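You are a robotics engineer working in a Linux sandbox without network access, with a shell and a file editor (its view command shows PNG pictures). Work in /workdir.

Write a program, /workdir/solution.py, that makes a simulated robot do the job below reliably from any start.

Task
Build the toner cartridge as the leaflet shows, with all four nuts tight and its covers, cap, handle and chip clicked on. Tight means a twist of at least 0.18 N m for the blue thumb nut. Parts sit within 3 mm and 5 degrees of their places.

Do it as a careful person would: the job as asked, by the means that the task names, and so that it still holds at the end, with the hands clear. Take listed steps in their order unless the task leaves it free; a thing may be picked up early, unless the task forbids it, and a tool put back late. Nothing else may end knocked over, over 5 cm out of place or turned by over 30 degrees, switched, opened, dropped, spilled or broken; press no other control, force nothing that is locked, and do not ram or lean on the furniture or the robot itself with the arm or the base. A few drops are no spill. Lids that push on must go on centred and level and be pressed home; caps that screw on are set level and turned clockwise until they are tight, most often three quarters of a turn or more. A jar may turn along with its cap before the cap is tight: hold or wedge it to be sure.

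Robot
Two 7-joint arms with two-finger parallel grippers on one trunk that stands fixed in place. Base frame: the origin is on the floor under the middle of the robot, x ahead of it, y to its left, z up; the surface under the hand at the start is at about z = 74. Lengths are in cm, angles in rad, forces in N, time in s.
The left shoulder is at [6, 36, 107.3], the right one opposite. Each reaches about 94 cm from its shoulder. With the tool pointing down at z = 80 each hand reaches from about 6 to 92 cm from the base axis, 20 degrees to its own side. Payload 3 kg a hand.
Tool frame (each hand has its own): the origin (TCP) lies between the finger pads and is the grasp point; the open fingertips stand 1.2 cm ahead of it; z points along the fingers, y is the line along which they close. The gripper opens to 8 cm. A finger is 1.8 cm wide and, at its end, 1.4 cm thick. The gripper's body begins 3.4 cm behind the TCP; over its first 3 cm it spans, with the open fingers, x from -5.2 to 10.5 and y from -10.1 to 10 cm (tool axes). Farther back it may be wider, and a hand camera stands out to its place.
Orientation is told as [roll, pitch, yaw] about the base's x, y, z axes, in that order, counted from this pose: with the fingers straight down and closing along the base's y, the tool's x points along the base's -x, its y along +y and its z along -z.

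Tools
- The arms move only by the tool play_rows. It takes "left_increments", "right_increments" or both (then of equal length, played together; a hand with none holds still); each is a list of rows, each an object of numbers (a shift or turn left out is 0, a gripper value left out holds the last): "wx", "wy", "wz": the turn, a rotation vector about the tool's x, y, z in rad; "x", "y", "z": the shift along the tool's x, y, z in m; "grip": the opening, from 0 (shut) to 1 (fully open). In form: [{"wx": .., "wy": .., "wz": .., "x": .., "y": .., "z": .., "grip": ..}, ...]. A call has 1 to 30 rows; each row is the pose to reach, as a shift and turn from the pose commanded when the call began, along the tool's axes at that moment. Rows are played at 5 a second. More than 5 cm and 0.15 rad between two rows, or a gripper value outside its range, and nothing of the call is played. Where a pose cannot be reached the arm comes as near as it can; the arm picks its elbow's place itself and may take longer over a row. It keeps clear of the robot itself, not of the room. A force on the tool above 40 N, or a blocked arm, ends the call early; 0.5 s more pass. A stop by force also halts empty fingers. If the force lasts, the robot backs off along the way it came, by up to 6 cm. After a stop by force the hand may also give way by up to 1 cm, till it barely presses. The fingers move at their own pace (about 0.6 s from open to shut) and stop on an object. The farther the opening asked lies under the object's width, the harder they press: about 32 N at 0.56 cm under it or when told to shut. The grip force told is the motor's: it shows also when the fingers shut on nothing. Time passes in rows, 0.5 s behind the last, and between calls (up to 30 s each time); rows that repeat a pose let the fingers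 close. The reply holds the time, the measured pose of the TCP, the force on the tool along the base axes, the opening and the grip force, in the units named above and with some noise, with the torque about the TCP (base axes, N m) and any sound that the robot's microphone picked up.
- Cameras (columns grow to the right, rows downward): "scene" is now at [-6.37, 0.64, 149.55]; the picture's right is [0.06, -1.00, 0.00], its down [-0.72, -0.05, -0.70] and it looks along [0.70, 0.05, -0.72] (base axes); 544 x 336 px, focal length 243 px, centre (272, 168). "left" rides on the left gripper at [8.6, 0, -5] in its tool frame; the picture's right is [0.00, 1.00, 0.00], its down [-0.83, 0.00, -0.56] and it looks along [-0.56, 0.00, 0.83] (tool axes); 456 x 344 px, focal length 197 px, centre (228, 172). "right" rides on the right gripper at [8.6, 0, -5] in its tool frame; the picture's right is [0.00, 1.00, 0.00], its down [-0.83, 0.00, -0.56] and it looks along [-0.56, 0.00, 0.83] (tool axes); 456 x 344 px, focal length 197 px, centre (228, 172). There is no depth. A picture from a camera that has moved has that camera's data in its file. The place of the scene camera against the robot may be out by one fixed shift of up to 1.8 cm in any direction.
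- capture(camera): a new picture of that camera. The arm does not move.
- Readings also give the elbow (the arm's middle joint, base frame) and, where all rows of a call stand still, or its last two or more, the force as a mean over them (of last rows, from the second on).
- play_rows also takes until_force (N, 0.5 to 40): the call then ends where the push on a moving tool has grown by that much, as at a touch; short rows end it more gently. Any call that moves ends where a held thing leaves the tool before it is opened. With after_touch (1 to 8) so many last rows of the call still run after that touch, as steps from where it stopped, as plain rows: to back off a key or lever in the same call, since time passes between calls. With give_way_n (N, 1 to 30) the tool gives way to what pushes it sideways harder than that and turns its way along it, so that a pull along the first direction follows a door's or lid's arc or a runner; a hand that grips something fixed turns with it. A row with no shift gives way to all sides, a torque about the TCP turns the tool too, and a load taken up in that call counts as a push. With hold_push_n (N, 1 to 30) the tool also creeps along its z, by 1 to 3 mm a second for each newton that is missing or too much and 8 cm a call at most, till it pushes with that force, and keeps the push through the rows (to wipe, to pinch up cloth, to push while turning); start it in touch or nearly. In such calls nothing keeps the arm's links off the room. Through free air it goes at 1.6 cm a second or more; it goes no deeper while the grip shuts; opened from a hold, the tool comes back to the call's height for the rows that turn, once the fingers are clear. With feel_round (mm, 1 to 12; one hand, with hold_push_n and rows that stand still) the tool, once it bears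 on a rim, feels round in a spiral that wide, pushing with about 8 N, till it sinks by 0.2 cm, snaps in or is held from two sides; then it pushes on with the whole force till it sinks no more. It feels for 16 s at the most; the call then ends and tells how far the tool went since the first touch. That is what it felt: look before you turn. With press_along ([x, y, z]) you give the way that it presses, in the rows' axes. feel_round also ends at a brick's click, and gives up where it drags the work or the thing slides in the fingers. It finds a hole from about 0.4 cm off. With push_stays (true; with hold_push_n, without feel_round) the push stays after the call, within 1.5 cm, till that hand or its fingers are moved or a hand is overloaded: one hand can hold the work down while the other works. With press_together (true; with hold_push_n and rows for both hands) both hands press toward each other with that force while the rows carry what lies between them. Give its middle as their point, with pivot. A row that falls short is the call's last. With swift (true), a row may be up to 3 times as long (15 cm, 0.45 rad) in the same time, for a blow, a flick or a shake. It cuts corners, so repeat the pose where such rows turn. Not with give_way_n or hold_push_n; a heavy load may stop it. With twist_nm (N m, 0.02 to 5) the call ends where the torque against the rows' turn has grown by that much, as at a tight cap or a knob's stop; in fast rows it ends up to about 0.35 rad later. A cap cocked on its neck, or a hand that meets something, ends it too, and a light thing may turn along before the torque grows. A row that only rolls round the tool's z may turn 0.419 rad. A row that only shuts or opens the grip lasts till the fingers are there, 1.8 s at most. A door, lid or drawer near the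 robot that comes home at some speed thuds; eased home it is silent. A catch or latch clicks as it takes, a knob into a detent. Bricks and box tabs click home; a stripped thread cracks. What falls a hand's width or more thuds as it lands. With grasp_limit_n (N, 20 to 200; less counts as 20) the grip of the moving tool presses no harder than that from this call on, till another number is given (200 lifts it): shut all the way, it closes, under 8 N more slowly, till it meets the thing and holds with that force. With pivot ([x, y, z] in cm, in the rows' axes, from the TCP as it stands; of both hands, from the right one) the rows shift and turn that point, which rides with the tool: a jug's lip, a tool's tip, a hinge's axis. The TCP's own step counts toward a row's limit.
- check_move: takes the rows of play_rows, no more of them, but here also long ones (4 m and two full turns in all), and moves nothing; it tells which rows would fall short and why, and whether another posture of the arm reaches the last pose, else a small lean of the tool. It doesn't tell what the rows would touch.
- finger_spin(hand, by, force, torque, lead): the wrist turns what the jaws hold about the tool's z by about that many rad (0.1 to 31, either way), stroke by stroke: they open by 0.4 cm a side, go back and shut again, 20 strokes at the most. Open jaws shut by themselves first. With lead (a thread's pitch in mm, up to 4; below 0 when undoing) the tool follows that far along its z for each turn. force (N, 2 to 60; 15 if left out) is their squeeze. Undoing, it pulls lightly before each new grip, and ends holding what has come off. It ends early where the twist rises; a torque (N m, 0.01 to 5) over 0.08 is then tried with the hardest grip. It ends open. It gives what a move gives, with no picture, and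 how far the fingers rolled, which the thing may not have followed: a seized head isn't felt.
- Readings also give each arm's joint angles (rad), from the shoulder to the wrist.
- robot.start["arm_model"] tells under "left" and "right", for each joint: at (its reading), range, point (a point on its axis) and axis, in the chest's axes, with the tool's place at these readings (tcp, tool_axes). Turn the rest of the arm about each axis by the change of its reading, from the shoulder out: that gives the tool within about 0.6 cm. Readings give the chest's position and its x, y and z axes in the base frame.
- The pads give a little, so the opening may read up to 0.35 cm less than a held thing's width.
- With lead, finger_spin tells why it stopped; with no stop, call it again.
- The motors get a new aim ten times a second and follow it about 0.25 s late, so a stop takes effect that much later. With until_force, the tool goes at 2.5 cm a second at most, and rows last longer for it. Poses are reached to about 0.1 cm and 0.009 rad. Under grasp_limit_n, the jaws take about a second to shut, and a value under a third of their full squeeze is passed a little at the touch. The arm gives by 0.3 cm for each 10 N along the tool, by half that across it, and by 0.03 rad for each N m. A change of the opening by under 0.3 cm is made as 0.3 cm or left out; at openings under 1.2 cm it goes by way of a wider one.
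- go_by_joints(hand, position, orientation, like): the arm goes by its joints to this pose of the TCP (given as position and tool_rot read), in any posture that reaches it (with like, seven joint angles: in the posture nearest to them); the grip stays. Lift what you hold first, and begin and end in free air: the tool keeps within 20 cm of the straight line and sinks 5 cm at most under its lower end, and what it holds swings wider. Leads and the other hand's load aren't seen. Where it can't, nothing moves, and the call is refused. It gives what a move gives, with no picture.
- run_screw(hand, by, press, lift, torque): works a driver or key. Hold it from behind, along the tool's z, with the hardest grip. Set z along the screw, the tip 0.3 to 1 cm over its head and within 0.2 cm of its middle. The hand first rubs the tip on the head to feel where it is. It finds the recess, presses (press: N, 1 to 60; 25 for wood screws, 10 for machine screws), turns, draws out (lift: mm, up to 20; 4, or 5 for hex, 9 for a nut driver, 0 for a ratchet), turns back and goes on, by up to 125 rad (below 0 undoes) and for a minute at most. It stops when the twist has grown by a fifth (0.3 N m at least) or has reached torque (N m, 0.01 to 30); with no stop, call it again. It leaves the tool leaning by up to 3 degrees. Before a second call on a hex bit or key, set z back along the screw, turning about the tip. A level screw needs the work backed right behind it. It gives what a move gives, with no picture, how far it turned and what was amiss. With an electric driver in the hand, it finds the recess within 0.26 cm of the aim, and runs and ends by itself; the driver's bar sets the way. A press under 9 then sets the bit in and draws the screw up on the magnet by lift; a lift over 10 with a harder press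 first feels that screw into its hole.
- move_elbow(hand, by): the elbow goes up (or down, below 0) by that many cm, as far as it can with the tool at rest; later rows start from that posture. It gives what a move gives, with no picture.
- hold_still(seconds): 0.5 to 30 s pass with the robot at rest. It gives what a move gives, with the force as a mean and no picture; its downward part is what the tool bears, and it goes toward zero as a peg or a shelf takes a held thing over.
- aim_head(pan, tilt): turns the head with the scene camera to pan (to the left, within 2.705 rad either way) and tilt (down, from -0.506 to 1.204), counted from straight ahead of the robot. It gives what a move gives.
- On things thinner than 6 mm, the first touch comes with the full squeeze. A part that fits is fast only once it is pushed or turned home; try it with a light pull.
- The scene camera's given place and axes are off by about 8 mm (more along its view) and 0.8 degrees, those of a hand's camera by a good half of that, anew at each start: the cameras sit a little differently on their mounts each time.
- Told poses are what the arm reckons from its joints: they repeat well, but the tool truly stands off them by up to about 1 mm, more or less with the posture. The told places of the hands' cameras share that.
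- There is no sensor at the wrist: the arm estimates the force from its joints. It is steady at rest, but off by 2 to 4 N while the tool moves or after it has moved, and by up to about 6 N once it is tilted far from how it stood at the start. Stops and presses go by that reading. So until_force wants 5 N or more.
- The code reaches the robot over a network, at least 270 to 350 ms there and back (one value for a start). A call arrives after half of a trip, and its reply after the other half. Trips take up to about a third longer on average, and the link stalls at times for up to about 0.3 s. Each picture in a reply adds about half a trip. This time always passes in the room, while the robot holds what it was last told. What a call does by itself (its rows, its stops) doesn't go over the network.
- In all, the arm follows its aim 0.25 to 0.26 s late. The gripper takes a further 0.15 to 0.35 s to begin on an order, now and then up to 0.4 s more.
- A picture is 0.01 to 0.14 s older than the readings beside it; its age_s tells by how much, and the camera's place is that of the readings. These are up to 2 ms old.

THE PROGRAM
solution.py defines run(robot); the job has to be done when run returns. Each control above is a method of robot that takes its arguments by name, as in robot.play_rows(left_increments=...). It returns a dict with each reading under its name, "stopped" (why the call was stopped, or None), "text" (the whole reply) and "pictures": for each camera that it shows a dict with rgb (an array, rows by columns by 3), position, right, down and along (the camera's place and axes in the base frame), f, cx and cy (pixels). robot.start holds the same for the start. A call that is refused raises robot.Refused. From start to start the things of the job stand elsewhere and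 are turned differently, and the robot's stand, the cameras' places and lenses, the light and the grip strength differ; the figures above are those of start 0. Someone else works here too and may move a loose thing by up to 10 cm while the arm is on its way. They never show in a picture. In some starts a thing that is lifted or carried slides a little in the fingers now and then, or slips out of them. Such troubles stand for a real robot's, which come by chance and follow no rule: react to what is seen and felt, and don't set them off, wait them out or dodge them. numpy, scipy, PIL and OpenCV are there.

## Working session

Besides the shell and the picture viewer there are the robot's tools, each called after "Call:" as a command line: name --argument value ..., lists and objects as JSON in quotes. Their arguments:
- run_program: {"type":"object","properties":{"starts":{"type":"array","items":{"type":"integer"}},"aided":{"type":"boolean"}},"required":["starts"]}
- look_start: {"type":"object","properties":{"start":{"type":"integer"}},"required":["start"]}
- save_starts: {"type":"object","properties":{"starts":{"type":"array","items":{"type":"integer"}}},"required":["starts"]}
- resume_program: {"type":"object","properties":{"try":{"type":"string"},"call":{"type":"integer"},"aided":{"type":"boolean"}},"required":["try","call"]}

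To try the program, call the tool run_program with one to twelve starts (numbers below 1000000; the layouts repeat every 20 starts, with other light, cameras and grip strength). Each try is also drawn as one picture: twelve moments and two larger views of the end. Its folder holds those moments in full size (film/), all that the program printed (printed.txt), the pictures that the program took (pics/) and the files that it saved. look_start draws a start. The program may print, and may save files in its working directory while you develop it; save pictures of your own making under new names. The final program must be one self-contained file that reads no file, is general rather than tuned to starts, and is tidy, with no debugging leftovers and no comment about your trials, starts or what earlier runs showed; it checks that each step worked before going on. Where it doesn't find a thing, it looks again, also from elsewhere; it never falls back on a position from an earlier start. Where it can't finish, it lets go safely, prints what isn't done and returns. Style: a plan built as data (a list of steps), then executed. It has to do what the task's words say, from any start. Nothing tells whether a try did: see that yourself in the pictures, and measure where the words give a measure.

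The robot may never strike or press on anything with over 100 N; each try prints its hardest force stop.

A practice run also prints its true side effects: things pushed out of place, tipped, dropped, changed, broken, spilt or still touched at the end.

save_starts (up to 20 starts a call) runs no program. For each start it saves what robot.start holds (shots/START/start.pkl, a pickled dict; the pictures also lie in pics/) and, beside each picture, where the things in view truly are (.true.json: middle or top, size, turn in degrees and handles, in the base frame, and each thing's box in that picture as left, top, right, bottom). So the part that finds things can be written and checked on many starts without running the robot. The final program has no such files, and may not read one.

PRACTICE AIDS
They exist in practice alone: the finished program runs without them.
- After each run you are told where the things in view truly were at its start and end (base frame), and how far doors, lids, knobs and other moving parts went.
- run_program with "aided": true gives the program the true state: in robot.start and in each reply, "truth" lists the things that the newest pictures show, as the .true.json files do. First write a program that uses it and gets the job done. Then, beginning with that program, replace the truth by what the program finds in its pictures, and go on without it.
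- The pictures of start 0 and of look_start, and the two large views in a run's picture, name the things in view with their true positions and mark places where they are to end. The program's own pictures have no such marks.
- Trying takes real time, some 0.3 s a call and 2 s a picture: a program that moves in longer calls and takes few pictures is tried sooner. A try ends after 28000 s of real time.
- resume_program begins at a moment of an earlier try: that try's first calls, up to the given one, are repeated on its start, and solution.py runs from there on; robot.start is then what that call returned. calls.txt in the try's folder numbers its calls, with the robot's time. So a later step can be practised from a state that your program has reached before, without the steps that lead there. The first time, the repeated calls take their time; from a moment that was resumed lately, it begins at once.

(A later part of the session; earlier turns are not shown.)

Call:
run_program --starts '[1010,1011,1014,1017,1002,1005,1007,1016]'

```text
start 1010: the program ran to its end; ended at 1232 s after 573 calls; force stops 0; side effects: none; picture: runs/035_start1010/film.png
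truly, at the start (base frame, cm): cartridge housing middle [72.0, 2.8, 76.9], turned -87.0 degrees; toner auger middle [64.7, 45.9, 76.6], turned -1.0 degrees; supply roller middle [64.6, 40.7, 76.6], turned -1.0 degrees; developer roller middle [64.5, 35.5, 76.6], turned -1.0 degrees; imaging drum middle [64.4, 30.1, 76.6], turned -1.0 degrees; charge roller middle [64.3, 24.9, 76.6], turned -1.0 degrees; metering bar middle [64.5, -34.4, 75.8], turned -6.0 degrees; bearing bar middle [55.9, -39.1, 75.9], turned -96.0 degrees; bearing bar middle [71.8, -40.9, 75.9], turned -96.0 degrees; hopper lid middle [66.2, -19.3, 76.3], turned -6.0 degrees; drum guard middle [73.0, -27.6, 76.5], turned 169.0 degrees; blue thumb nut middle [54.2, 17.3, 75.3], turned -41.0 degrees; blue thumb nut middle [48.1, 16.5, 74.8], turned 66.0 degrees; blue thumb nut middle [56.1, -3.7, 75.3], turned 50.0 degrees; blue thumb nut middle [51.9, 11.5, 75.3], turned 118.0 degrees; filler cap middle [49.1, -3.3, 75.3], turned -107.0 degrees
truly, at the end (base frame, cm): cartridge housing middle [71.9, 2.9, 76.9], turned -87.0 degrees; developer roller middle [74.1, 3.1, 76.4], turned 94.0 degrees; imaging drum middle [76.5, 3.2, 76.2], turned 94.0 degrees; metering bar middle [71.5, 2.9, 77.9], turned -87.0 degrees; bearing bar middle [73.8, -10.3, 78.2], turned -87.0 degrees; bearing bar middle [72.2, 16.3, 78.2], turned -87.0 degrees; hopper lid middle [67.3, 2.6, 78.0], turned -87.0 degrees; drum guard middle [77.9, 3.3, 78.6], turned -87.0 degrees; blue thumb nut middle [70.2, 9.0, 78.9], turned -97.0 degrees; blue thumb nut middle [69.5, 16.1, 79.3], turned 21.0 degrees; blue thumb nut middle [70.9, -3.4, 78.9], turned -66.0 degrees; blue thumb nut middle [71.2, -10.5, 79.3], turned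 67.0 degrees; filler cap middle [68.0, -6.2, 78.8], turned -96.0 degrees; carrying handle middle [67.5, 2.6, 79.4], turned -87.0 degrees; counter chip middle [63.4, 11.9, 76.3], turned 93.0 degrees; roller board middle [64.5, 35.5, 75.4], turned -91.0 degrees
Done: find the parts.
Done: set the housing within reach.
Done: lay in the auger.
Done: lay in the supply roller.
Done: lay in the developer roller.
Done: lay in the charge roller.
Done: lay in the drum.
Done: put on the left bearing bar.
Done: put on the right bearing bar.
Done: click on the hopper lid.
Done: put on the metering bar.
Done: put on nut 1.
Done: put on nut 2.
Done: put on nut 3.
Done: put on nut 4.
Done: tighten nut 1.
Done: tighten nut 2.
Done: tighten nut 3.
Done: tighten nut 4.
Done: click on the drum guard.
Done: click on the chip.
Done: click on the handle.
Done: click on the cap.

start 1011: the program ran to its end; ended at 1249 s after 566 calls; force stops 0; side effects: none; picture: runs/035_start1011/film.png
truly, at the start (base frame, cm): cartridge housing middle [74.7, 13.7, 76.9], turned -88.0 degrees; toner auger middle [63.5, 55.7, 76.6], turned 2.0 degrees; supply roller middle [63.7, 50.5, 76.6], turned 2.0 degrees; developer roller middle [63.9, 45.3, 76.6], turned 2.0 degrees; imaging drum middle [64.1, 39.9, 76.6], turned 2.0 degrees; charge roller middle [64.3, 34.7, 76.6], turned 2.0 degrees; metering bar middle [64.9, -22.5, 75.8], turned 0.0 degrees; bearing bar middle [56.9, -28.1, 75.9], turned -90.0 degrees; bearing bar middle [72.9, -28.1, 75.9], turned -90.0 degrees; hopper lid middle [64.9, -7.2, 76.3], turned 0.0 degrees; drum guard middle [64.9, -15.1, 76.5], turned 0.0 degrees; blue thumb nut middle [56.2, 25.1, 75.3], turned 30.0 degrees; blue thumb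 nut middle [57.4, 10.7, 75.3], turned -90.0 degrees; blue thumb nut middle [57.4, 16.7, 75.3], turned -90.0 degrees; blue thumb nut middle [57.4, 4.7, 75.3], turned -90.0 degrees; filler cap middle [56.5, -1.0, 75.1], turned 84.0 degrees
truly, at the end (base frame, cm): cartridge housing middle [71.2, 13.6, 76.9], turned -88.0 degrees; developer roller middle [73.4, 13.7, 76.4], turned 92.0 degrees; imaging drum middle [75.8, 13.8, 76.2], turned 92.0 degrees; metering bar middle [70.8, 13.7, 77.9], turned -88.0 degrees; bearing bar middle [72.7, 0.4, 78.2], turned -88.0 degrees; bearing bar middle [71.8, 27.0, 78.2], turned -88.0 degrees; hopper lid middle [66.6, 13.5, 78.0], turned -88.0 degrees; drum guard middle [77.2, 13.8, 78.6], turned -88.0 degrees; blue thumb nut middle [69.2, 26.9, 79.3], turned -6.0 degrees; blue thumb nut middle [70.0, 0.3, 79.3], turned -146.0 degrees; blue thumb nut middle [69.6, 19.8, 78.9], turned -134.0 degrees; blue thumb nut middle [70.0, 7.4, 78.9], turned 148.0 degrees; filler cap middle [67.0, 4.7, 78.8], turned -178.0 degrees; carrying handle middle [66.7, 13.5, 79.4], turned -88.0 degrees; counter chip middle [62.9, 22.9, 76.3], turned 91.0 degrees; roller board middle [63.9, 45.3, 75.4], turned -88.0 degrees
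Done: find the parts.
Done: set the housing within reach.
Done: lay in the auger.
Done: lay in the supply roller.
Done: lay in the developer roller.
Done: lay in the charge roller.
Done: lay in the drum.
Done: put on the left bearing bar.
Done: put on the right bearing bar.
Done: click on the hopper lid.
Done: put on the metering bar.
Done: put on nut 1.
Done: put on nut 2.
Done: put on nut 3.
Done: put on nut 4.
Done: tighten nut 1.
Done: tighten nut 2.
Done: tighten nut 3.
Done: tighten nut 4.
Done: click on the drum guard.
Done: click on the chip.
Done: click on the handle.
Done: click on the cap.

start 1014: the program ran to its end; ended at 798 s after 423 calls; force stops 0; side effects: none; picture: runs/035_start1014/film.png
truly, at the start (base frame, cm): cartridge housing middle [77.3, -1.7, 76.9], turned -91.0 degrees; toner auger middle [70.5, 41.0, 76.6], turned -1.0 degrees; supply roller middle [70.5, 35.8, 76.6], turned -1.0 degrees; developer roller middle [70.4, 30.6, 76.6], turned -1.0 degrees; imaging drum middle [70.3, 25.2, 76.6], turned -1.0 degrees; charge roller middle [70.3, 20.0, 76.6], turned -1.0 degrees; metering bar middle [68.9, -38.7, 75.8], turned -4.0 degrees; bearing bar middle [60.5, -43.7, 75.9], turned -94.0 degrees; bearing bar middle [76.5, -44.8, 75.9], turned -94.0 degrees; hopper lid middle [70.0, -23.4, 76.3], turned -4.0 degrees; drum guard middle [69.4, -31.3, 76.5], turned -4.0 degrees; blue thumb nut middle [60.5, 13.5, 75.0], turned -157.0 degrees; blue thumb nut middle [55.5, 10.0, 75.3], turned 120.0 degrees; blue thumb nut middle [61.4, 7.0, 75.3], turned -64.0 degrees; blue thumb nut middle [62.4, -10.3, 75.3], turned -90.0 degrees; filler cap middle [59.6, 1.0, 75.3], turned -143.0 degrees
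truly, at the end (base frame, cm): cartridge housing middle [77.1, -1.7, 76.9], turned -90.0 degrees; toner auger middle [72.7, -1.6, 75.9], turned -90.0 degrees; supply roller middle [77.5, -1.7, 76.0], turned 90.0 degrees; developer roller middle [79.3, -1.8, 76.4], turned 90.0 degrees; imaging drum middle [81.7, -1.8, 76.2], turned 90.0 degrees; charge roller middle [83.6, -1.8, 76.8], turned 90.0 degrees; metering bar middle [68.9, -38.7, 75.8], turned -4.0 degrees; bearing bar middle [60.5, -43.7, 75.9], turned -94.0 degrees; bearing bar middle [76.5, -44.8, 75.9], turned -94.0 degrees; hopper lid middle [70.0, -23.4, 76.3], turned -4.0 degrees; drum guard middle [69.4, -31.3, 76.5], turned -4.0 degrees; carrying handle middle [56.4, -5.7, 75.4], turned -138.0 degrees; cover board middle [69.3, -33.5, 74.7], turned -94.0 degrees; roller board middle [70.4, 30.6, 75.4], turned -91.0 degrees
Done: find the parts.
Done: set the housing within reach.
Done: lay in the auger.
Done: lay in the supply roller.
Done: lay in the developer roller.
Done: lay in the charge roller.
Done: lay in the drum.
Could not put on the left bearing bar: the bar could not be brought to its place.
Could not put on the right bearing bar: the bar could not be brought to its place.
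Could not put on the left bearing bar: the bar could not be brought to its place.
Could not put on the right bearing bar: the bar could not be brought to its place.
Could not put on the left bearing bar: the bar could not be brought to its place.
Could not put on the right bearing bar: the bar could not be brought to its place.
Not done: put on the left bearing bar; put on the right bearing bar; click on the hopper lid; put on the metering bar; put on nut 1; put on nut 2; put on nut 3; put on nut 4; tighten nut 1; tighten nut 2; tighten nut 3; tighten nut 4; click on the drum guard; click on the chip; click on the handle; click on the cap.

start 1017: the program ran to its end; ended at 499 s after 257 calls; force stops 0; side effects: none; picture: runs/035_start1017/film.png
truly, at the start (base frame, cm): cartridge housing middle [71.7, 1.8, 76.9], turned -89.0 degrees; toner auger middle [64.8, 45.8, 76.6], turned -2.0 degrees; supply roller middle [64.6, 40.6, 76.6], turned -2.0 degrees; developer roller middle [64.4, 35.4, 76.6], turned -2.0 degrees; imaging drum middle [64.2, 30.0, 76.6], turned -2.0 degrees; charge roller middle [64.0, 24.8, 76.6], turned -2.0 degrees; metering bar middle [64.6, -34.3, 75.8], turned 0.0 degrees; bearing bar middle [56.6, -39.8, 75.9], turned -90.0 degrees; bearing bar middle [72.6, -39.9, 75.9], turned -90.0 degrees; hopper lid middle [64.7, -19.0, 76.3], turned 0.0 degrees; drum guard middle [64.6, -26.9, 76.5], turned 0.0 degrees; blue thumb nut middle [52.9, 18.6, 75.0], turned 112.0 degrees; blue thumb nut middle [48.0, 13.4, 74.8], turned -163.0 degrees; blue thumb nut middle [57.4, 6.7, 75.3], turned -90.0 degrees; blue thumb nut middle [57.4, -5.3, 75.3], turned -90.0 degrees; filler cap middle [50.8, -1.1, 75.3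], turned -118.0 degrees
truly, at the end (base frame, cm): cartridge housing middle [71.7, 1.9, 76.9], turned -89.0 degrees; toner auger middle [67.3, 1.9, 75.9], turned -89.0 degrees; supply roller middle [72.1, 2.0, 76.0], turned 91.0 degrees; developer roller middle [74.0, 2.0, 76.4], turned 91.0 degrees; imaging drum middle [76.4, 2.0, 76.2], turned 91.0 degrees; charge roller middle [78.3, 2.1, 76.8], turned 91.0 degrees; metering bar middle [64.6, -34.3, 75.8], turned 0.0 degrees; bearing bar middle [73.0, -11.4, 78.2], turned -89.0 degrees; bearing bar middle [72.2, -30.8, 76.2], turned 0.0 degrees; hopper lid middle [64.7, -19.0, 76.3], turned 0.0 degrees; drum guard middle [64.6, -26.9, 76.5], turned 0.0 degrees; blue thumb nut middle [52.9, 18.6, 75.0], turned 112.0 degrees; blue thumb nut middle [48.0, 13.4, 74.8], turned -163.0 degrees; blue thumb nut middle [57.4, 6.7, 75.3], turned -90.0 degrees; blue thumb nut middle [57.4, -5.3, 75.3], turned -90.0 degrees; filler cap middle [50.8, -1.1, 75.3], turned -118.0 degrees
Done: find the parts.
Done: set the housing within reach.
Done: lay in the auger.
Done: lay in the supply roller.
Done: lay in the developer roller.
Done: lay in the charge roller.
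Done: lay in the drum.
  the bar slipped out of the fingers
  the bar slipped out of the fingers
Could not put on the left bearing bar: the bar could not be brought to its place.
Done: put on the right bearing bar.
Could not put on the left bearing bar: the bar could not be brought to its place.
Could not put on the left bearing bar: the bar could not be brought to its place.
Not done: put on the left bearing bar; click on the hopper lid; put on the metering bar; put on nut 1; put on nut 2; put on nut 3; put on nut 4; tighten nut 1; tighten nut 2; tighten nut 3; tighten nut 4; click on the drum guard; click on the chip; click on the handle; click on the cap.

start 1002: the program ran to its end; ended at 1281 s after 583 calls; force stops 0; side effects: none; picture: runs/035_start1002/film.png
truly, at the start (base frame, cm): cartridge housing middle [72.4, 12.3, 76.9], turned -99.0 degrees; toner auger middle [64.3, 56.2, 76.6], turned -1.0 degrees; supply roller middle [64.2, 51.0, 76.6], turned -1.0 degrees; developer roller middle [64.1, 45.8, 76.6], turned -1.0 degrees; imaging drum middle [64.0, 40.4, 76.6], turned -1.0 degrees; charge roller middle [63.9, 35.2, 76.6], turned -1.0 degrees; metering bar middle [64.0, -25.2, 75.8], turned -7.0 degrees; bearing bar middle [55.4, -29.9, 75.9], turned -97.0 degrees; bearing bar middle [71.3, -31.7, 75.9], turned -97.0 degrees; hopper lid middle [65.8, -10.1, 76.3], turned -7.0 degrees; drum guard middle [64.9, -17.9, 76.5], turned -7.0 degrees; blue thumb nut middle [54.0, 24.9, 75.3], turned 35.0 degrees; blue thumb nut middle [49.6, 1.6, 75.3], turned 84.0 degrees; blue thumb nut middle [55.6, 16.3, 75.3], turned -5.0 degrees; blue thumb nut middle [56.1, 1.8, 75.3], turned 27.0 degrees; filler cap middle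 [48.2, 6.3, 75.1], turned 44.0 degrees
truly, at the end (base frame, cm): cartridge housing middle [71.3, 12.2, 76.9], turned -99.0 degrees; developer roller middle [73.5, 11.9, 76.4], turned -99.0 degrees; imaging drum middle [75.9, 11.4, 76.2], turned 81.0 degrees; metering bar middle [70.9, 12.3, 77.9], turned -99.0 degrees; bearing bar middle [70.3, -1.1, 78.2], turned -99.0 degrees; bearing bar middle [74.6, 25.2, 78.2], turned -100.0 degrees; hopper lid middle [66.8, 13.0, 78.0], turned -99.0 degrees; drum guard middle [77.2, 11.2, 78.6], turned -99.0 degrees; blue thumb nut middle [71.9, 25.6, 79.3], turned -12.0 degrees; blue thumb nut middle [67.6, -0.7, 79.3], turned 71.0 degrees; blue thumb nut middle [71.0, 18.6, 78.9], turned -53.0 degrees; blue thumb nut middle [69.0, 6.3, 78.9], turned -75.0 degrees; filler cap middle [65.5, 4.3, 78.8], turned 38.0 degrees; carrying handle middle [66.9, 12.9, 79.4], turned -99.0 degrees; counter chip middle [65.0, 22.9, 76.3], turned 80.0 degrees; roller board middle [64.1, 45.8, 75.4], turned -91.0 degrees
Done: find the parts.
Done: set the housing within reach.
Done: lay in the auger.
Done: lay in the supply roller.
Done: lay in the developer roller.
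Done: lay in the charge roller.
Done: lay in the drum.
Done: put on the left bearing bar.
Done: put on the right bearing bar.
Done: click on the hopper lid.
Done: put on the metering bar.
Done: put on nut 1.
Done: put on nut 2.
Done: put on nut 3.
Done: put on nut 4.
Done: tighten nut 1.
Done: tighten nut 2.
Done: tighten nut 3.
Done: tighten nut 4.
Done: click on the drum guard.
  the fingers did not close on the chip
Done: click on the chip.
Done: click on the handle.
Done: click on the cap.

start 1005: the program ran to its end; ended at 1307 s after 612 calls; force stops 0; side effects: none; picture: runs/035_start1005/film.png
truly, at the start (base frame, cm): cartridge housing middle [72.1, 6.4, 76.9], turned -97.0 degrees; toner auger middle [63.2, 51.3, 76.6], turned 3.0 degrees; supply roller middle [63.5, 46.1, 76.6], turned 3.0 degrees; developer roller middle [63.8, 40.9, 76.6], turned 3.0 degrees; imaging drum middle [64.0, 35.5, 76.6], turned 3.0 degrees; charge roller middle [64.3, 30.3, 76.6], turned 3.0 degrees; metering bar middle [66.5, -30.6, 75.8], turned -3.0 degrees; bearing bar middle [58.2, -35.7, 75.9], turned -93.0 degrees; bearing bar middle [74.2, -36.6, 75.9], turned -93.0 degrees; hopper lid middle [67.4, -15.3, 76.3], turned -3.0 degrees; drum guard middle [67.0, -23.2, 76.5], turned -3.0 degrees; blue thumb nut middle [56.4, 24.7, 75.3], turned 8.0 degrees; blue thumb nut middle [57.4, 5.7, 75.3], turned -90.0 degrees; blue thumb nut middle [52.1, 23.3, 75.1], turned -143.0 degrees; blue thumb nut middle [55.0, -6.1, 75.0], turned 83.0 degrees; filler cap middle [51.8, 0.9, 75.3], turned -130.0 degrees
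truly, at the end (base frame, cm): cartridge housing middle [73.2, 6.1, 76.9], turned -96.0 degrees; developer roller middle [75.4, 5.9, 76.4], turned 84.0 degrees; imaging drum middle [77.8, 5.6, 76.2], turned 84.0 degrees; metering bar middle [72.8, 6.2, 77.9], turned -96.0 degrees; bearing bar middle [72.8, -7.2, 78.2], turned -96.0 degrees; bearing bar middle [75.7, 19.2, 78.2], turned -96.0 degrees; hopper lid middle [68.6, 6.6, 78.0], turned -96.0 degrees; drum guard middle [79.1, 5.4, 78.6], turned -96.0 degrees; blue thumb nut middle [73.1, 19.4, 79.3], turned 109.0 degrees; blue thumb nut middle [71.2, 0.0, 78.9], turned 149.0 degrees; blue thumb nut middle [72.5, 12.4, 78.9], turned -85.0 degrees; blue thumb nut middle [70.2, -7.0, 79.3], turned -22.0 degrees; filler cap middle [67.8, -2.2, 78.8], turned -123.0 degrees; carrying handle middle [68.8, 6.5, 79.4], turned -96.0 degrees; counter chip middle [66.3, 16.4, 76.4], turned -96.0 degrees; roller board middle [63.8, 40.8, 75.4], turned -87.0 degrees
Done: find the parts.
Done: set the housing within reach.
Done: lay in the auger.
Done: lay in the supply roller.
Done: lay in the developer roller.
Done: lay in the charge roller.
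Done: lay in the drum.
Done: put on the left bearing bar.
Done: put on the right bearing bar.
Done: click on the hopper lid.
Done: put on the metering bar.
Done: put on nut 1.
Done: put on nut 2.
Done: put on nut 3.
Done: put on nut 4.
Done: tighten nut 1.
Done: tighten nut 2.
Done: tighten nut 3.
Done: tighten nut 4.
Done: click on the drum guard.
Done: click on the chip.
Done: click on the handle.
Done: click on the cap.

start 1007: the program ran to its end; ended at 1437 s after 609 calls; force stops 0; side effects: none; picture: runs/035_start1007/film.png
truly, at the start (base frame, cm): cartridge housing middle [73.4, 2.0, 76.9], turned -88.0 degrees; toner auger middle [64.1, 45.8, 76.6], turned 1.0 degrees; supply roller middle [64.3, 40.6, 76.6], turned 1.0 degrees; developer roller middle [64.4, 35.4, 76.6], turned 1.0 degrees; imaging drum middle [64.5, 30.0, 76.6], turned 1.0 degrees; charge roller middle [64.6, 24.8, 76.6], turned 1.0 degrees; metering bar middle [64.6, -33.3, 75.8], turned -3.0 degrees; bearing bar middle [56.3, -38.5, 75.9], turned -93.0 degrees; bearing bar middle [72.3, -39.3, 75.9], turned -93.0 degrees; hopper lid middle [65.3, -18.1, 76.3], turned -3.0 degrees; drum guard middle [64.9, -25.9, 76.5], turned -3.0 degrees; blue thumb nut middle [54.3, 11.3, 75.3], turned 20.0 degrees; blue thumb nut middle [58.8, 3.8, 75.3], turned 46.0 degrees; blue thumb nut middle [53.3, 6.7, 75.3], turned 57.0 degrees; blue thumb nut middle [48.0, 6.7, 75.0], turned -20.0 degrees; filler cap middle [51.6, -6.3, 75.3], turned -90.0 degrees
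truly, at the end (base frame, cm): cartridge housing middle [71.6, 1.2, 76.9], turned -84.0 degrees; supply roller middle [72.0, 1.3, 76.0], turned 96.0 degrees; developer roller middle [73.9, 1.5, 76.4], turned 96.0 degrees; imaging drum middle [76.2, 1.7, 76.2], turned 96.0 degrees; charge roller middle [78.1, 1.9, 76.8], turned 96.0 degrees; metering bar middle [71.3, 1.1, 77.9], turned -84.0 degrees; bearing bar middle [74.1, -11.9, 78.2], turned -84.0 degrees; bearing bar middle [71.3, 14.5, 78.2], turned -84.0 degrees; hopper lid middle [67.0, 0.7, 78.0], turned -84.0 degrees; drum guard middle [77.6, 1.8, 78.6], turned -84.0 degrees; blue thumb nut middle [69.6, 7.2, 78.9], turned -11.0 degrees; blue thumb nut middle [70.9, -5.1, 78.9], turned -55.0 degrees; blue thumb nut middle [68.7, 14.3, 79.3], turned 133.0 degrees; filler cap middle [68.1, -8.0, 78.8], turned -99.0 degrees; carrying handle middle [67.2, 0.7, 79.4], turned 96.0 degrees; counter chip middle [62.7, 9.8, 76.4], turned -85.0 degrees
Done: find the parts.
Done: set the housing within reach.
Done: lay in the auger.
Done: lay in the supply roller.
Done: lay in the developer roller.
Done: lay in the charge roller.
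Done: lay in the drum.
Done: put on the left bearing bar.
Done: put on the right bearing bar.
Done: click on the hopper lid.
Done: put on the metering bar.
Done: put on nut 1.
Done: put on nut 2.
Done: put on nut 3.
Done: put on nut 4.
Done: tighten nut 1.
Done: tighten nut 2.
Done: tighten nut 3.
Done: tighten nut 4.
Done: click on the drum guard.
Done: click on the chip.
Done: click on the handle.
  the fingers did not close on the cap
Done: click on the cap.

start 1016: the program ran to its end; ended at 1393 s after 622 calls; force stops 0; side effects: none; picture: runs/035_start1016/film.png
truly, at the start (base frame, cm): cartridge housing middle [74.5, -1.5, 76.9], turned -88.0 degrees; toner auger middle [64.7, 41.0, 76.6], turned -1.0 degrees; supply roller middle [64.6, 35.8, 76.6], turned -1.0 degrees; developer roller middle [64.6, 30.6, 76.6], turned -1.0 degrees; imaging drum middle [64.5, 25.2, 76.6], turned -1.0 degrees; charge roller middle [64.4, 20.0, 76.6], turned -1.0 degrees; metering bar middle [62.9, -38.6, 75.8], turned -2.0 degrees; bearing bar middle [54.8, -43.9, 75.9], turned -92.0 degrees; bearing bar middle [70.8, -44.4, 75.9], turned -92.0 degrees; hopper lid middle [63.3, -23.3, 76.3], turned -2.0 degrees; drum guard middle [63.1, -31.2, 76.5], turned -2.0 degrees; blue thumb nut middle [56.7, 8.7, 75.3], turned -89.0 degrees; blue thumb nut middle [46.3, 4.9, 75.3], turned 99.0 degrees; blue thumb nut middle [55.3, 1.3, 75.3], turned 57.0 degrees; blue thumb nut middle [47.8, -11.0, 75.0], turned -164.0 degrees; filler cap middle [53.4, -14.3, 75.3], turned 106.0 degrees
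truly, at the end (base frame, cm): cartridge housing middle [71.1, -1.6, 76.9], turned -89.0 degrees; developer roller middle [73.4, -1.5, 76.4], turned 91.0 degrees; imaging drum middle [75.7, -1.5, 76.2], turned 91.0 degrees; metering bar middle [70.7, -1.5, 77.9], turned -89.0 degrees; bearing bar middle [72.4, -14.8, 78.2], turned -89.0 degrees; bearing bar middle [72.0, 11.8, 78.2], turned -89.0 degrees; hopper lid middle [66.5, -1.6, 78.0], turned -89.0 degrees; drum guard middle [77.1, -1.5, 78.6], turned -89.0 degrees; blue thumb nut middle [69.7, -14.9, 79.3], turned -123.0 degrees; blue thumb nut middle [69.3, 11.7, 79.3], turned 123.0 degrees; blue thumb nut middle [69.8, -7.8, 78.9], turned 20.0 degrees; blue thumb nut middle [69.6, 4.6, 78.9], turned 120.0 degrees; filler cap middle [66.8, -10.4, 78.8], turned 91.0 degrees; carrying handle middle [66.6, -1.6, 79.4], turned -89.0 degrees; counter chip middle [63.0, 7.8, 76.3], turned -90.0 degrees; cover board middle [63.1, -33.4, 74.7], turned -92.0 degrees
Done: find the parts.
Done: set the housing within reach.
Done: lay in the auger.
Done: lay in the supply roller.
Done: lay in the developer roller.
Done: lay in the charge roller.
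Done: lay in the drum.
Done: put on the left bearing bar.
Done: put on the right bearing bar.
Done: click on the hopper lid.
Done: put on the metering bar.
  the fingers met something on their way to the nut
Done: put on nut 1.
Done: put on nut 2.
Done: put on nut 3.
Done: put on nut 4.
Done: tighten nut 1.
Done: tighten nut 2.
Done: tighten nut 3.
Done: tighten nut 4.
Done: click on the drum guard.
  the fingers met something on their way to the chip
  the fingers met something on their way to the chip
  the fingers met something on their way to the chip
  the fingers met something on their way to the chip
  the fingers met something on their way to the chip
Done: click on the chip.
Done: click on the handle.
Done: click on the cap.
```

```bash
cd /workdir && wc -l src/* && cat runs/035_start1014/printed.txt | head -30 && ls runs/035_start1014 && head -80 runs/035_start1014/calls.txt
```

```text
   308 src/10_geometry.py
   147 src/20_shapes.py
   211 src/30_fit.py
   173 src/40_kinds.py
   132 src/45_search.py
   163 src/50_arms.py
   283 src/60_world.py
   215 src/70_planning.py
    96 src/80_survey.py
   486 src/85_skills.py
    87 src/90_plan.py
  2301 total
Done: find the parts.
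Done: set the housing within reach.
Done: lay in the auger.
Done: lay in the supply roller.
Done: lay in the developer roller.
Done: lay in the charge roller.
Done: lay in the drum.
Could not put on the left bearing bar: the bar could not be brought to its place.
Could not put on the right bearing bar: the bar could not be brought to its place.
Could not put on the left bearing bar: the bar could not be brought to its place.
Could not put on the right bearing bar: the bar could not be brought to its place.
Could not put on the left bearing bar: the bar could not be brought to its place.
Could not put on the right bearing bar: the bar could not be brought to its place.
Not done: put on the left bearing bar; put on the right bearing bar; click on the hopper lid; put on the metering bar; put on nut 1; put on nut 2; put on nut 3; put on nut 4; tighten nut 1; tighten nut 2; tighten nut 3; tighten nut 4; click on the drum guard; click on the chip; click on the handle; click on the cap.
calls.txt
film
film.png
pics
printed.txt
solution.py
1 1.9 s play_rows
2 2.2 s capture
3 4.2 s play_rows
4 4.5 s capture
5 20.1 s play_rows
6 20.4 s capture
7 23.8 s play_rows
8 24.1 s capture
9 28.9 s play_rows
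10 29.3 s capture
11 33.2 s play_rows
12 33.5 s capture
13 60.1 s play_rows
14 62.4 s play_rows
15 62.7 s capture
16 64.5 s play_rows
17 64.8 s capture
18 67.2 s play_rows
19 68.4 s play_rows
20 69.6 s play_rows
21 71.4 s play_rows
22 72.9 s play_rows
23 77.2 s play_rows
24 77.5 s capture
25 80.0 s play_rows
26 81.3 s play_rows
27 81.6 s capture
28 83.2 s play_rows
29 84.5 s play_rows
30 85.7 s play_rows
31 86.0 s capture
32 88.4 s play_rows
33 90.0 s play_rows
34 92.2 s play_rows
35 92.5 s capture
36 94.1 s play_rows
37 94.4 s capture
38 100.3 s play_rows
39 100.7 s capture
40 102.5 s play_rows
41 102.8 s capture
42 105.4 s play_rows
43 107.2 s play_rows
44 108.8 s play_rows
45 113.1 s play_rows
46 113.5 s capture
47 116.0 s play_rows
48 117.3 s play_rows
49 117.6 s capture
50 119.3 s play_rows
51 120.5 s play_rows
52 120.8 s capture
53 122.5 s play_rows
54 123.7 s play_rows
55 125.1 s play_rows
56 126.8 s play_rows
57 128.4 s play_rows
58 128.9 s capture
59 130.5 s play_rows
60 130.8 s capture
61 136.8 s play_rows
62 137.1 s capture
63 139.0 s play_rows
64 139.3 s capture
65 142.1 s play_rows
66 144.0 s play_rows
67 145.4 s play_rows
68 149.6 s play_rows
69 150.0 s capture
70 152.5 s play_rows
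71 152.8 s capture
72 154.6 s play_rows
73 155.8 s play_rows
74 157.0 s play_rows
75 157.3 s capture
76 159.1 s play_rows
77 160.8 s play_rows
78 162.4 s play_rows
79 164.4 s play_rows
80 164.8 s capture
```

View /workdir/runs/035_start1014/film.png

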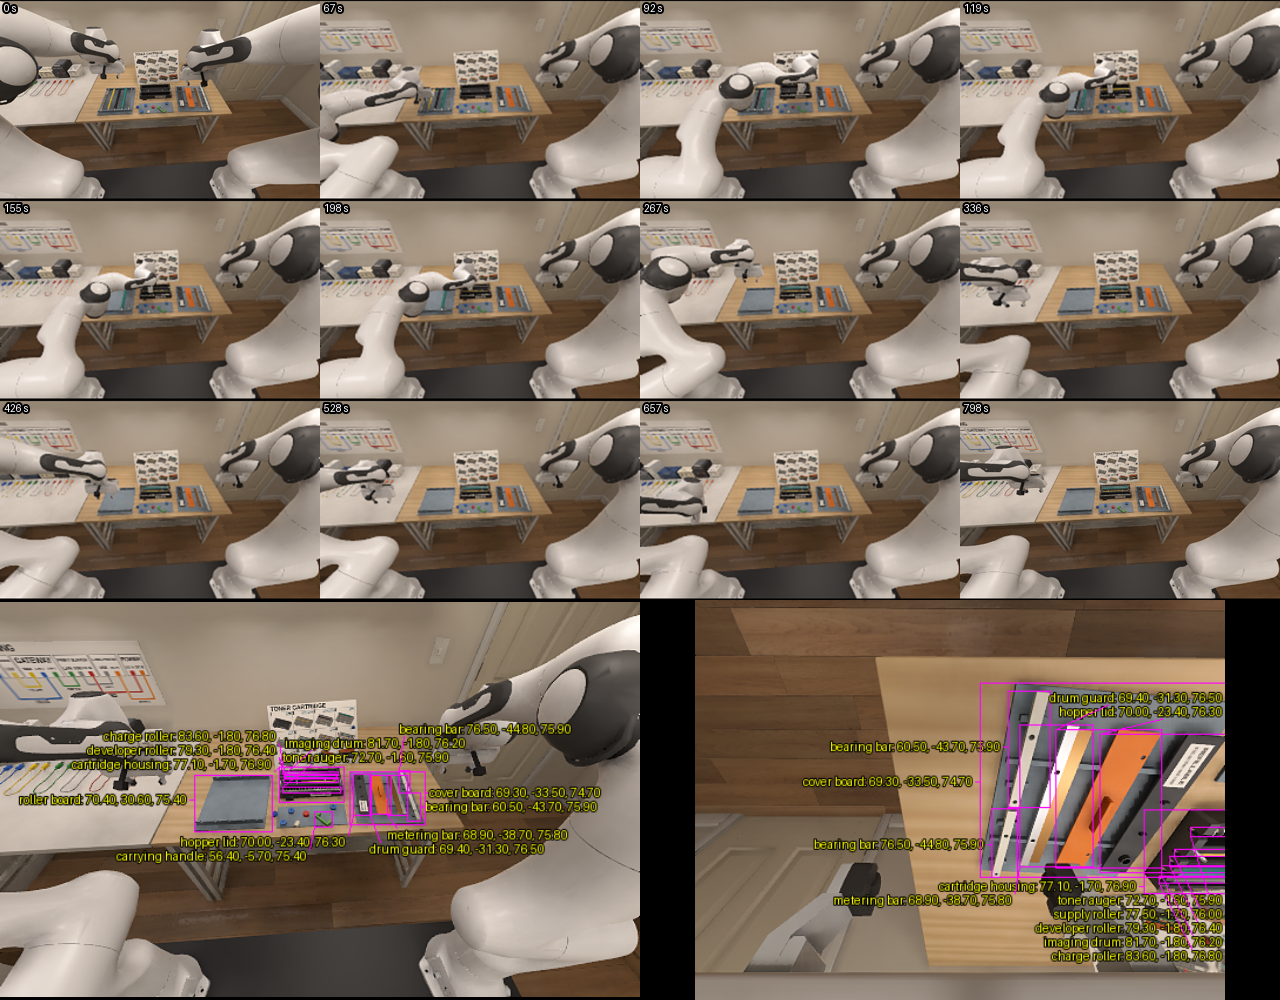

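View /workdir/runs/035_start1017/film.png

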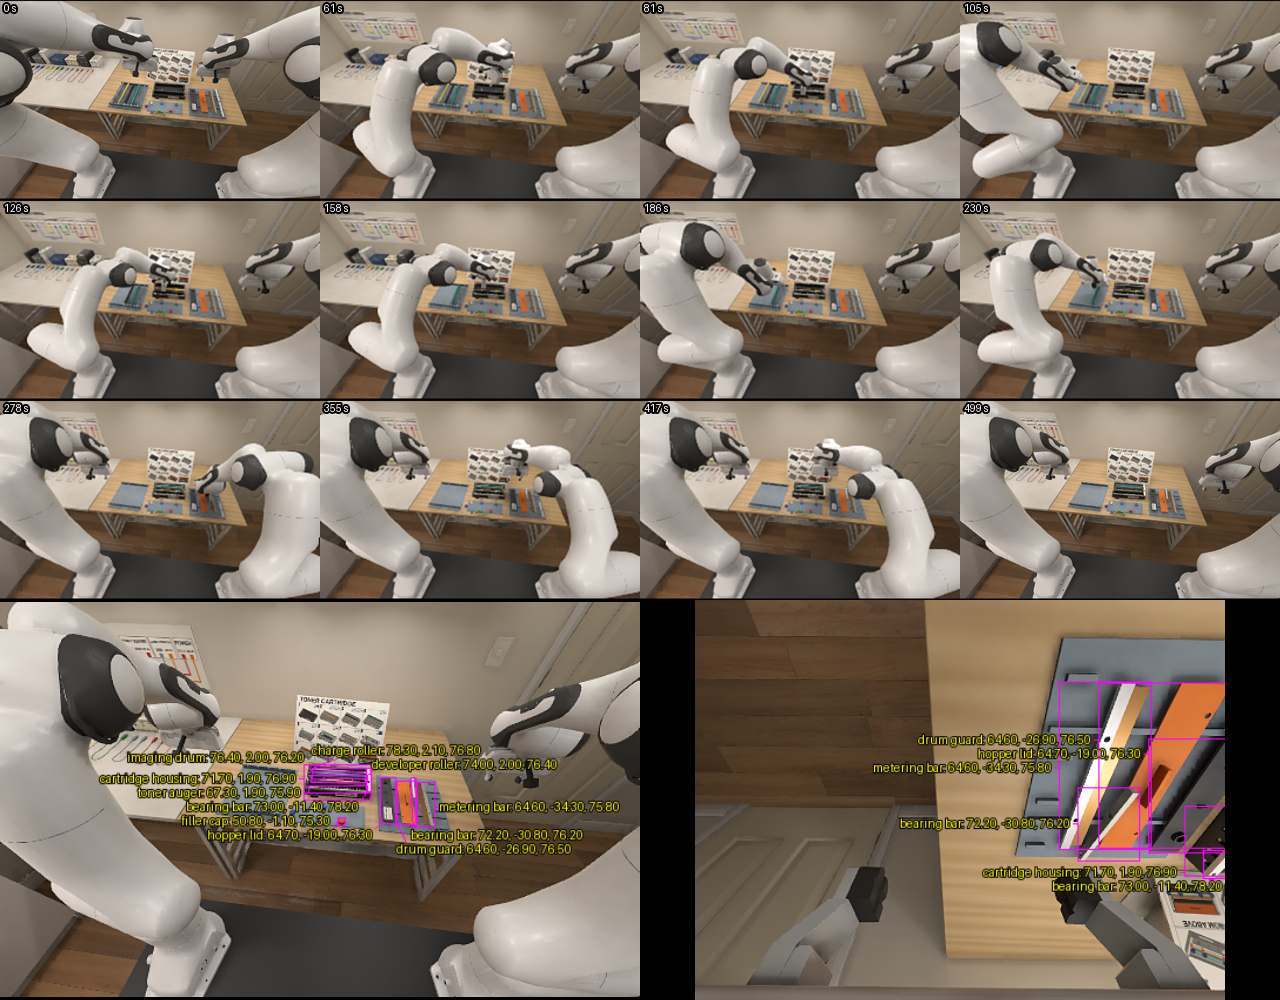

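```bash
cd /workdir && cat src/50_arms.py src/70_planning.py
```

```text
# ---------------------------------------------------------------- arms

ROW, ROW_UNITS = ("x", "y", "z", "wx", "wy", "wz"), np.repeat((100, 1), 3)


class Trouble(Exception):
    """Something did not go as it should."""


class Unreached(Trouble):
    """An arm did not get to where it was sent."""


class Lost(Trouble):
    """A thing is nowhere to be seen."""


class Arm:
    """One arm: where it is, where it was told to be, what it holds, and its moves."""

    def __init__(self, robot, name, news):
        self.robot, self.name, self.news = robot, name, news
        self.side = 1 if name == "left" else -1
        self.shoulder = np.add(robot.start["chest position"], robot.start["arm_model"][name]["point"][0])
        self.home = tool_at((58, 52 * self.side, 97))
        self.aim = self.tool
        view = robot.start["pictures"][name]
        axes = Rotation.from_matrix(np.stack([view["right"], view["down"], view["along"]], 1)).as_matrix()
        self.mount, self.cast = inverse(self.tool) @ pose(view["position"], axes), None
        self.held, self.move, self.in_hand = None, None, None
        self.shunned, self.clicks, self.pressing = [], 0, False

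    def reading(self, what):
        return self.news[f"{self.name}_{what}"]

    @property
    def tool(self):
        turn = Rotation.from_euler("xyz", self.reading("tool_rot")).as_matrix()
        return pose(self.reading("position"), turn) @ DOWNWARD

    @property
    def opening(self):
        return round(self.reading("opening"), 1)

    def easiest_yaw(self, tools):
        """The yaw in the middle of the wrist's range at the tool's place."""
        offset = tools[..., :3, 3] - self.shoulder
        return np.arctan2(offset[..., 1], offset[..., 0]) - 0.785 * self.side

    def yaw(self, tools):
        middle = self.easiest_yaw(tools)
        yaw = np.arctan2(-tools[..., 1, 0] - tools[..., 0, 1], tools[..., 1, 1] - tools[..., 0, 0])
        return middle + wrap(yaw - middle)

    def spare(self, tools):
        """By how many cm the poses lie within the arm's reach and the wrist's range."""
        pointing = tools[..., :3, 2]
        wrist = tools[..., :3, 3] - 20.7 * pointing - self.shoulder
        along = (wrist * pointing).sum(-1)
        stretch = np.hypot(along, np.linalg.norm(wrist - along[..., None] * pointing, axis=-1) - 8.8)
        return np.minimum(71.9 - stretch, 20 * (2.65 - np.abs(self.yaw(tools) - self.easiest_yaw(tools))))

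    def strain(self, tools, steepest=1.1):
        """How awkward the poses are for this arm; infinite where it can't take them."""
        spare, lean, roll = self.spare(tools), math.pi - slant(tools), np.abs(tools[..., 2, 1])
        cost = (lean + 2 * roll + 0.15 * np.maximum(3 - spare, 0) + 0.05 * np.abs(self.yaw(tools) - self.yaw(self.aim))
                + 0.004 * apart(tools, self.aim)[0] + sum(2 * alike(tools, bad, 1.5, 0.35) for bad in self.shunned))
        return np.where((spare > 0.5) & (lean < steepest) & (roll < 0.4), cost, np.inf)

    def path(self, start, goal, step):
        """Tool poses, a row apart, from one pose to another."""
        a, b = (np.r_[f[:3, 3], self.yaw(f), twist(turn_between(-Z, f[:3, 2]))[3:]] for f in (start, goal))
        turn = abs(b[3] - a[3]) + np.linalg.norm(b[4:] - a[4:])
        count = max(1, math.ceil(max(np.linalg.norm(b[:3] - a[:3]) / step, turn / min(0.14, step / 12))))
        between = (a + (b - a) * (i + 1) / count for i in range(count))
        return [shift(*c[:3]) @ spin(c[4:]) @ spin(Z * c[3]) @ DOWNWARD for c in between]

    def call(self, control, **arguments):
        """Works one of the robot's controls and takes in the reply."""
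        reply = getattr(self.robot, control)(**arguments)
        self.news.update(reply)
        self.clicks += any(sound in str(reply.get("heard")) for sound in ("snap", "click"))
        if self.held:
            self.held.frame = self.tool @ self.in_hand
        return reply

    def rows(self, rows, **options):
        """Plays rows; returns why they were stopped, or None."""
        reply = self.call("play_rows", **{f"{self.name}_increments": rows}, **options)
        if reply["stopped"] or "hold_push_n" in options or any("out of reach" in key for key in reply):
            self.aim = self.tool
        else:
            last = np.array([rows[-1].get(key, 0) for key in ROW])
            self.aim = self.aim @ untwist(last * ROW_UNITS)
        if self.held and self.opening < max(self.move.grip.width - 0.7, 0.1):
            lost, self.held = self.held, None
            lost.frame = shift(z=TABLE + 1 - lost.shape.lowest(lost.frame)) @ lost.frame
            raise Trouble(f"the {lost.name} slipped out of the fingers")
        return reply["stopped"]

    def play(self, frames, opening=None, delay=0, **options):
        """Plays the poses as rows, with a new opening after so many of them; returns why they were stopped, or None."""
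        while frames:
            steps = [twist(inverse(self.aim) @ frame) / ROW_UNITS for frame in frames[:30]]
            rows = [dict(zip(ROW, map(float, step)))
                    for step in itertools.takewhile(lambda s: np.linalg.norm(s[3:]) < 2.8, steps)]
            if opening is not None and 0 <= delay < len(rows):
                rows[delay]["grip"] = min(opening / 8, 1.0)
            stopped = self.rows(rows, **options)
            if stopped or not alike(self.aim, frames[len(rows) - 1], 0.01, 0.001):
                return stopped or "fell short"
            frames, delay = frames[len(rows):], delay - len(rows)
        return None

    def open(self, opening):
        self.held = None
        self.play([self.aim], opening)

    def shut(self):
        self.play([self.aim], 0.0)

    def feel(self, goal, step, force):
        """Moves slowly to the goal; returns whether something stood in the way."""
        return bool(self.play(self.path(self.aim, goal, step), until_force=force))

    def press(self, force, **options):
        """Presses straight down with this force."""
        self.rows([{}] * 6, hold_push_n=force, press_along=(-self.aim[2, :3]).tolist(), **options)

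    def trim(self):
        """In free air: takes what the tool stands off its aim as lasting."""
        error = twist(inverse(self.aim) @ self.tool)
        self.aim = self.aim @ untwist(error * (0.6 if np.linalg.norm(error[:3]) < 0.2 else 1))

    def go(self, legs, opening=None):
        """Moves through free air, by legs: each a goal and the length of its rows. The fingers wait for the first."""
        frames, ends = [self.aim], []
        for goal, step in legs:
            frames += [] if alike(frames[-1], goal, 1e-3, 1e-4) else self.path(frames[-1], goal, step)
            ends.append(len(frames))
        stopped = self.play(frames[1:] + [goal], opening, max(ends[0] - 2, 0))
        self.trim()
        if np.linalg.norm(self.reading("ft_force")) > 13:
            self.aim = self.tool
            raise Unreached(f"the {self.name} hand met something on its way")
        if not alike(self.tool, goal, 1.0, 0.06):
            self.shunned.append(goal)
            raise Unreached(f"the {self.name} arm did not get there ({stopped})")

    def settle(self, goal, step=1.5):
        """Moves through free air to just this pose."""
        for _ in range(2):
            if not alike(self.tool, goal, 0.06, 0.006):
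                self.go([(goal, step)])

    def back_off(self, distance=2.5):
        """Draws the hand back along its fingers."""
        goal = self.tool @ shift(z=-distance)
        self.pressing = False
        self.play(self.path(self.aim, goal, 1.0) + [goal])
        self.trim()


# ---------------------------------------------------------------- choosing arm, grip and place

@dataclass(eq=False)
class Seat:
    """Where a part belongs, in the housing's frame, and how it gets there.

    stops: the heights above the seat at which it is lined up on its way down. release: the height
    at which it is let go or pressed. rest: the height at which it then stays. presses: points on
    the part where fingertips may press it home; only parts that click on have them. seek: how it
    finds its place when it comes down on a rim.
    """
    name: str
    frame: np.ndarray
    stops: tuple
    release: float
    rest: float = 0.0
    presses: tuple = ()
    seek: Callable = None


@dataclass(eq=False)
class Station:
    """The poses that a part may have at one end of a move, and what the hand has to mind there.

    facing: how much it matters that the hand's camera is on the robot's side.
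    """
    frames: np.ndarray
    obstacles: Obstacles
    taking: bool = False
    floors: np.ndarray = TABLE
    steepest: float = 1.1
    costs: np.ndarray = 0.0
    facing: float = 0.0


@dataclass(eq=False)
class Move:
    """An arm, a grip, and the part's pose at each station; seated: the last in the housing's frame, if it is a seat."""
    arm: Arm
    grip: Grip
    frames: list
    cost: float
    seated: np.ndarray = None

    def tool(self, station=0):
        return self.frames[station] @ self.grip.frame


def crowding(gap):
    """What it costs to have so little room."""
    return np.where(gap > 0.04, 1.2 * np.clip(1 - gap / 0.5, 0, 1) ** 2 + 0.3 * np.clip(1 - gap / 1.5, 0, 1), np.inf)


def best_move(arm, grips, stations):
    """The cheapest move of one arm. Room is the slowest to reckon, so it is guessed until a choice hangs on it."""
    strains, costs = [], []
    for station in stations:
        tools = station.frames[:, None] @ np.array([grip.frame for grip in grips])
        strain = (arm.strain(tools, station.steepest) + np.reshape(station.costs, (-1, 1))
                  + station.facing * (1 + tools[..., 0, 0]))
        guess = strain + 0.25 + crowding(hand_shape(3.0).lowest(tools) - np.reshape(station.floors, (-1, 1)))
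        usable = np.isfinite(guess).any(0)
        grips = list(itertools.compress(grips, usable))
        strains, costs = ([table[:, usable] for table in tables] for tables in (strains + [strain], costs + [guess]))
        if not grips:
            return None
    totals = np.array([grip.cost for grip in grips]) + sum(cost.min(0) for cost in costs)
    checked, best = set(), None
    for _ in range(2000):
        g = totals.argmin()
        if totals[g] >= (best.cost if best else np.inf):
            break
        grip, rows = grips[g], [cost[:, g].argmin() for cost in costs]
        for end, (station, row) in enumerate(zip(stations, rows)):
            if (end, row, g) not in checked:
                checked.add((end, row, g))
                hand = hand_shape(round(grip.to_take if station.taking else grip.to_leave, 1))
                gap = station.obstacles.gap(hand, station.frames[row] @ grip.frame)
                costs[end][row, g] = strains[end][row, g] + crowding(gap)
        total = grip.cost + sum(cost[row, g] for cost, row in zip(costs, rows))
        if total < (best.cost if best else np.inf):
            best = Move(arm, grip, [station.frames[row] for station, row in zip(stations, rows)], total)
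        totals[g] = grip.cost + sum(cost[:, g].min() for cost in costs)
    return best


def choose(arms, grips, *stations):
    """The cheapest move of any of the arms; None if nothing will do."""
    if not all(len(station.frames) for station in stations):
        return None
    return min(filter(None, (best_move(arm, grips, stations) for arm in arms)), key=lambda m: m.cost, default=None)


def taking(world, part, frame):
    kind = KINDS[part.name]
    obstacles = Obstacles(world.others(part) + [(part.shape, frame)])
    return Station(kind.same_as(frame), obstacles, True, part.shape.lowest(frame) if kind.small else TABLE)


def leaving(world, part, frames, costs=0.0, steepest=1.1, facing=0.0):
    floors = part.shape.lowest(frames) - 0.1 if KINDS[part.name].small else TABLE
    return Station(frames, Obstacles(world.others(part)), False, floors, steepest, costs, facing)


def seating(world, part, seat):
    kind = KINDS[part.name]
    frames = kind.same_as(world.housing.frame @ shift(z=seat.release) @ seat.frame)
    return leaving(world, part, frames, steepest=0.35 if kind.small else 0.65, facing=0.3)


def spots_on(plate, border):
    """Places all over a plate, in its frame."""
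    return grid(*[spaced(border - size, size - border, 2.5) for size in plate.shape.corners.max(0)[:2]], [PLATE])


def small_berths(world, part, upright=True):
    """Poses in which a small part can be set down in order to be taken anew, and what each costs.

    It may be let go a little tilted, and falls upright; or it is laid with its top toward the
    robot, where there is room for the hand to lean that sets it up.
    """
    spots = np.concatenate([apply(plate.frame, spots_on(plate, 2)) for plate in world.plates])
    points = Obstacles(world.others(part)).points
    room = cKDTree(points[points[:, 2] > TABLE + PLATE + 0.45, :2]).query(spots[:, :2])[0] - part.shape.radius
    merit = np.minimum(room, 6) - 0.1 * np.linalg.norm(spots - part.centre, axis=1)
    chosen = []
    for spot in spots[room > 1.5][np.argsort(-merit[room > 1.5])]:
        if len(chosen) < 8 and all(math.dist(spot, other) > 5 for other in chosen):
            chosen.append(spot)
    if upright:
        sways = [(X, 0.13), (X, 0.26), (X, KINDS[part.name].sway), (Y, 0.26)]
        tilts = [UPRIGHT] + [side * angle * axis for axis, angle in sways for side in (-1, 1)]
        turns = [(yaw, tilt, tilt) for yaw in np.arange(12) * math.pi / 6 for tilt in tilts]
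    else:
        turns = [(yaw - side * HALF, X * (side * HALF + tilt), tilt)
                 for yaw in (-0.3, 0, 0.3) for side in (-1, 1) for tilt in np.arange(-4, 5) * math.pi / 24]
        turns += [(side * HALF, UPSIDE_DOWN, math.pi) for side in (-1, 1)]
    lying = np.array([flat(0, 0, 0.1, yaw) @ KINDS[part.name].lying(rest) for yaw, rest, _ in turns])
    frames = pose(np.reshape(chosen, (-1, 1, 3))) @ lying
    costs = [1.5 * np.linalg.norm(tilt) for *_, tilt in turns] + 0.15 * RANDOM.random(frames.shape[:2])
    return frames.reshape(-1, 4, 4), costs.ravel()


def relief(world, part):
    """A function that tells how high over the table things stand at given points; loose things count as towers."""
    def cells(points):
        return tuple(np.clip((points[..., i] - start) * 4, 0, 599).astype(int) for i, start in enumerate((30, -75)))

    heights = np.zeros((600, 600))
    heights[:cells(np.array([TABLE_EDGE, 0]))[0]] = 50
    for body in world.bodies:
        if body is not part:
            points = apply(body.frame, np.r_[body.shape.skin[:, :3], body.shape.lines[:, :3]])
            np.maximum.at(heights, cells(points), 50 if body in world.loose else points[:, 2] - TABLE)
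    heights = ndimage.grey_closing(heights, 5)
    return lambda points: heights[cells(points)]


def long_berths(world, part):
    """Poses in which a long part lies steady and clear of all else, and what each costs."""
    lying, height_at = KINDS[part.name].lying(UPRIGHT), relief(world, part)
    length, width = apply(lying, part.shape.corners).max(0)[:2]
    sole = grid(spaced(-0.9 * length, 0.9 * length, 0.3), [-0.6 * width, 0.6 * width], [0])
    around = grid(spaced(-length - 1, length + 1, 0.4), spaced(-width - 1, width + 1, 0.4), [0])
    quarters = (sole[:, None, :2] * grid([-1, 1], [-1, 1]) > [0.3 * length, 0]).all(2)
    spots, frames = pose(grid(np.arange(48, 80, 1.3), np.arange(-45, 50, 1.7), [0])), []
    for yaw in np.arange(12) * math.pi / 6:
        places = spots @ spin(Z * yaw)
        levels = height_at(apply_each(places, around)).max(1)
        steady = ((height_at(apply_each(places, sole)) > levels[:, None] - 0.08) @ quarters).all(1)
        places[:, 2, 3] = TABLE + levels + 0.1
        frames.append(places[steady & (levels < END_WALL)] @ lying)
    frames = RANDOM.permutation(np.concatenate(frames))[:2500]
    return frames, 0.01 * apart(frames, part.frame)[0] + 0.2 * np.abs(part.shape.lowest(frames) - TABLE - PLATE)


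def berths(world, part):
    return small_berths(world, part) if KINDS[part.name].small else long_berths(world, part)


def onward(world, kind, frames, home):
    """For each pose of a part, the least that it would cost to bring it from there to its seat."""
    grips, costs = np.array([grip.frame for grip in kind.grips]), np.array([grip.cost for grip in kind.grips])
    return np.min([(arm.strain(frames[:, None] @ grips) + arm.strain(home.frames[:, None] @ grips, home.steepest).min(0)
                    + costs).min(1, initial=np.inf) for arm in world.arms], axis=0)


def route(world, part, seat):
    """The next move of a part: to its seat if one hold will do, else to a berth from which it can go on."""
    kind, home, here = KINDS[part.name], seating(world, part, seat), taking(world, part, part.frame)
    direct = choose(world.arms, kind.grips, here, home)
    if direct:
        direct.seated = inverse(world.housing.frame) @ direct.frames[1]
        return direct
    frames, costs = berths(world, part)
    if not kind.small:
        costs = costs + onward(world, kind, frames, home)
    for _ in range(8):
        move = choose(world.arms, kind.grips, here, leaving(world, part, frames, costs))
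        if not move:
            break
        left = flat(*move.frames[1][:3, 3], heading(move.frames[1])) if kind.small else move.frames[1]
        if choose(world.arms, kind.grips, taking(world, part, shift(z=-0.1) @ left), home):
            return move
        other = ~alike(frames, move.frames[1], 1.5, 4 if kind.small else 1)
        frames, costs = frames[other], costs[other]
    return move_away(world, part, *small_berths(world, part, upright=False)) if kind.small else None


def move_away(world, part, frames, costs):
    """The cheapest move of a part to one of these berths that is not where it lies already."""
    there = leaving(world, part, frames, costs + 9 * alike(frames, part.frame, 4, 0.6))
    return choose(world.arms, KINDS[part.name].grips, taking(world, part, part.frame), there)
```

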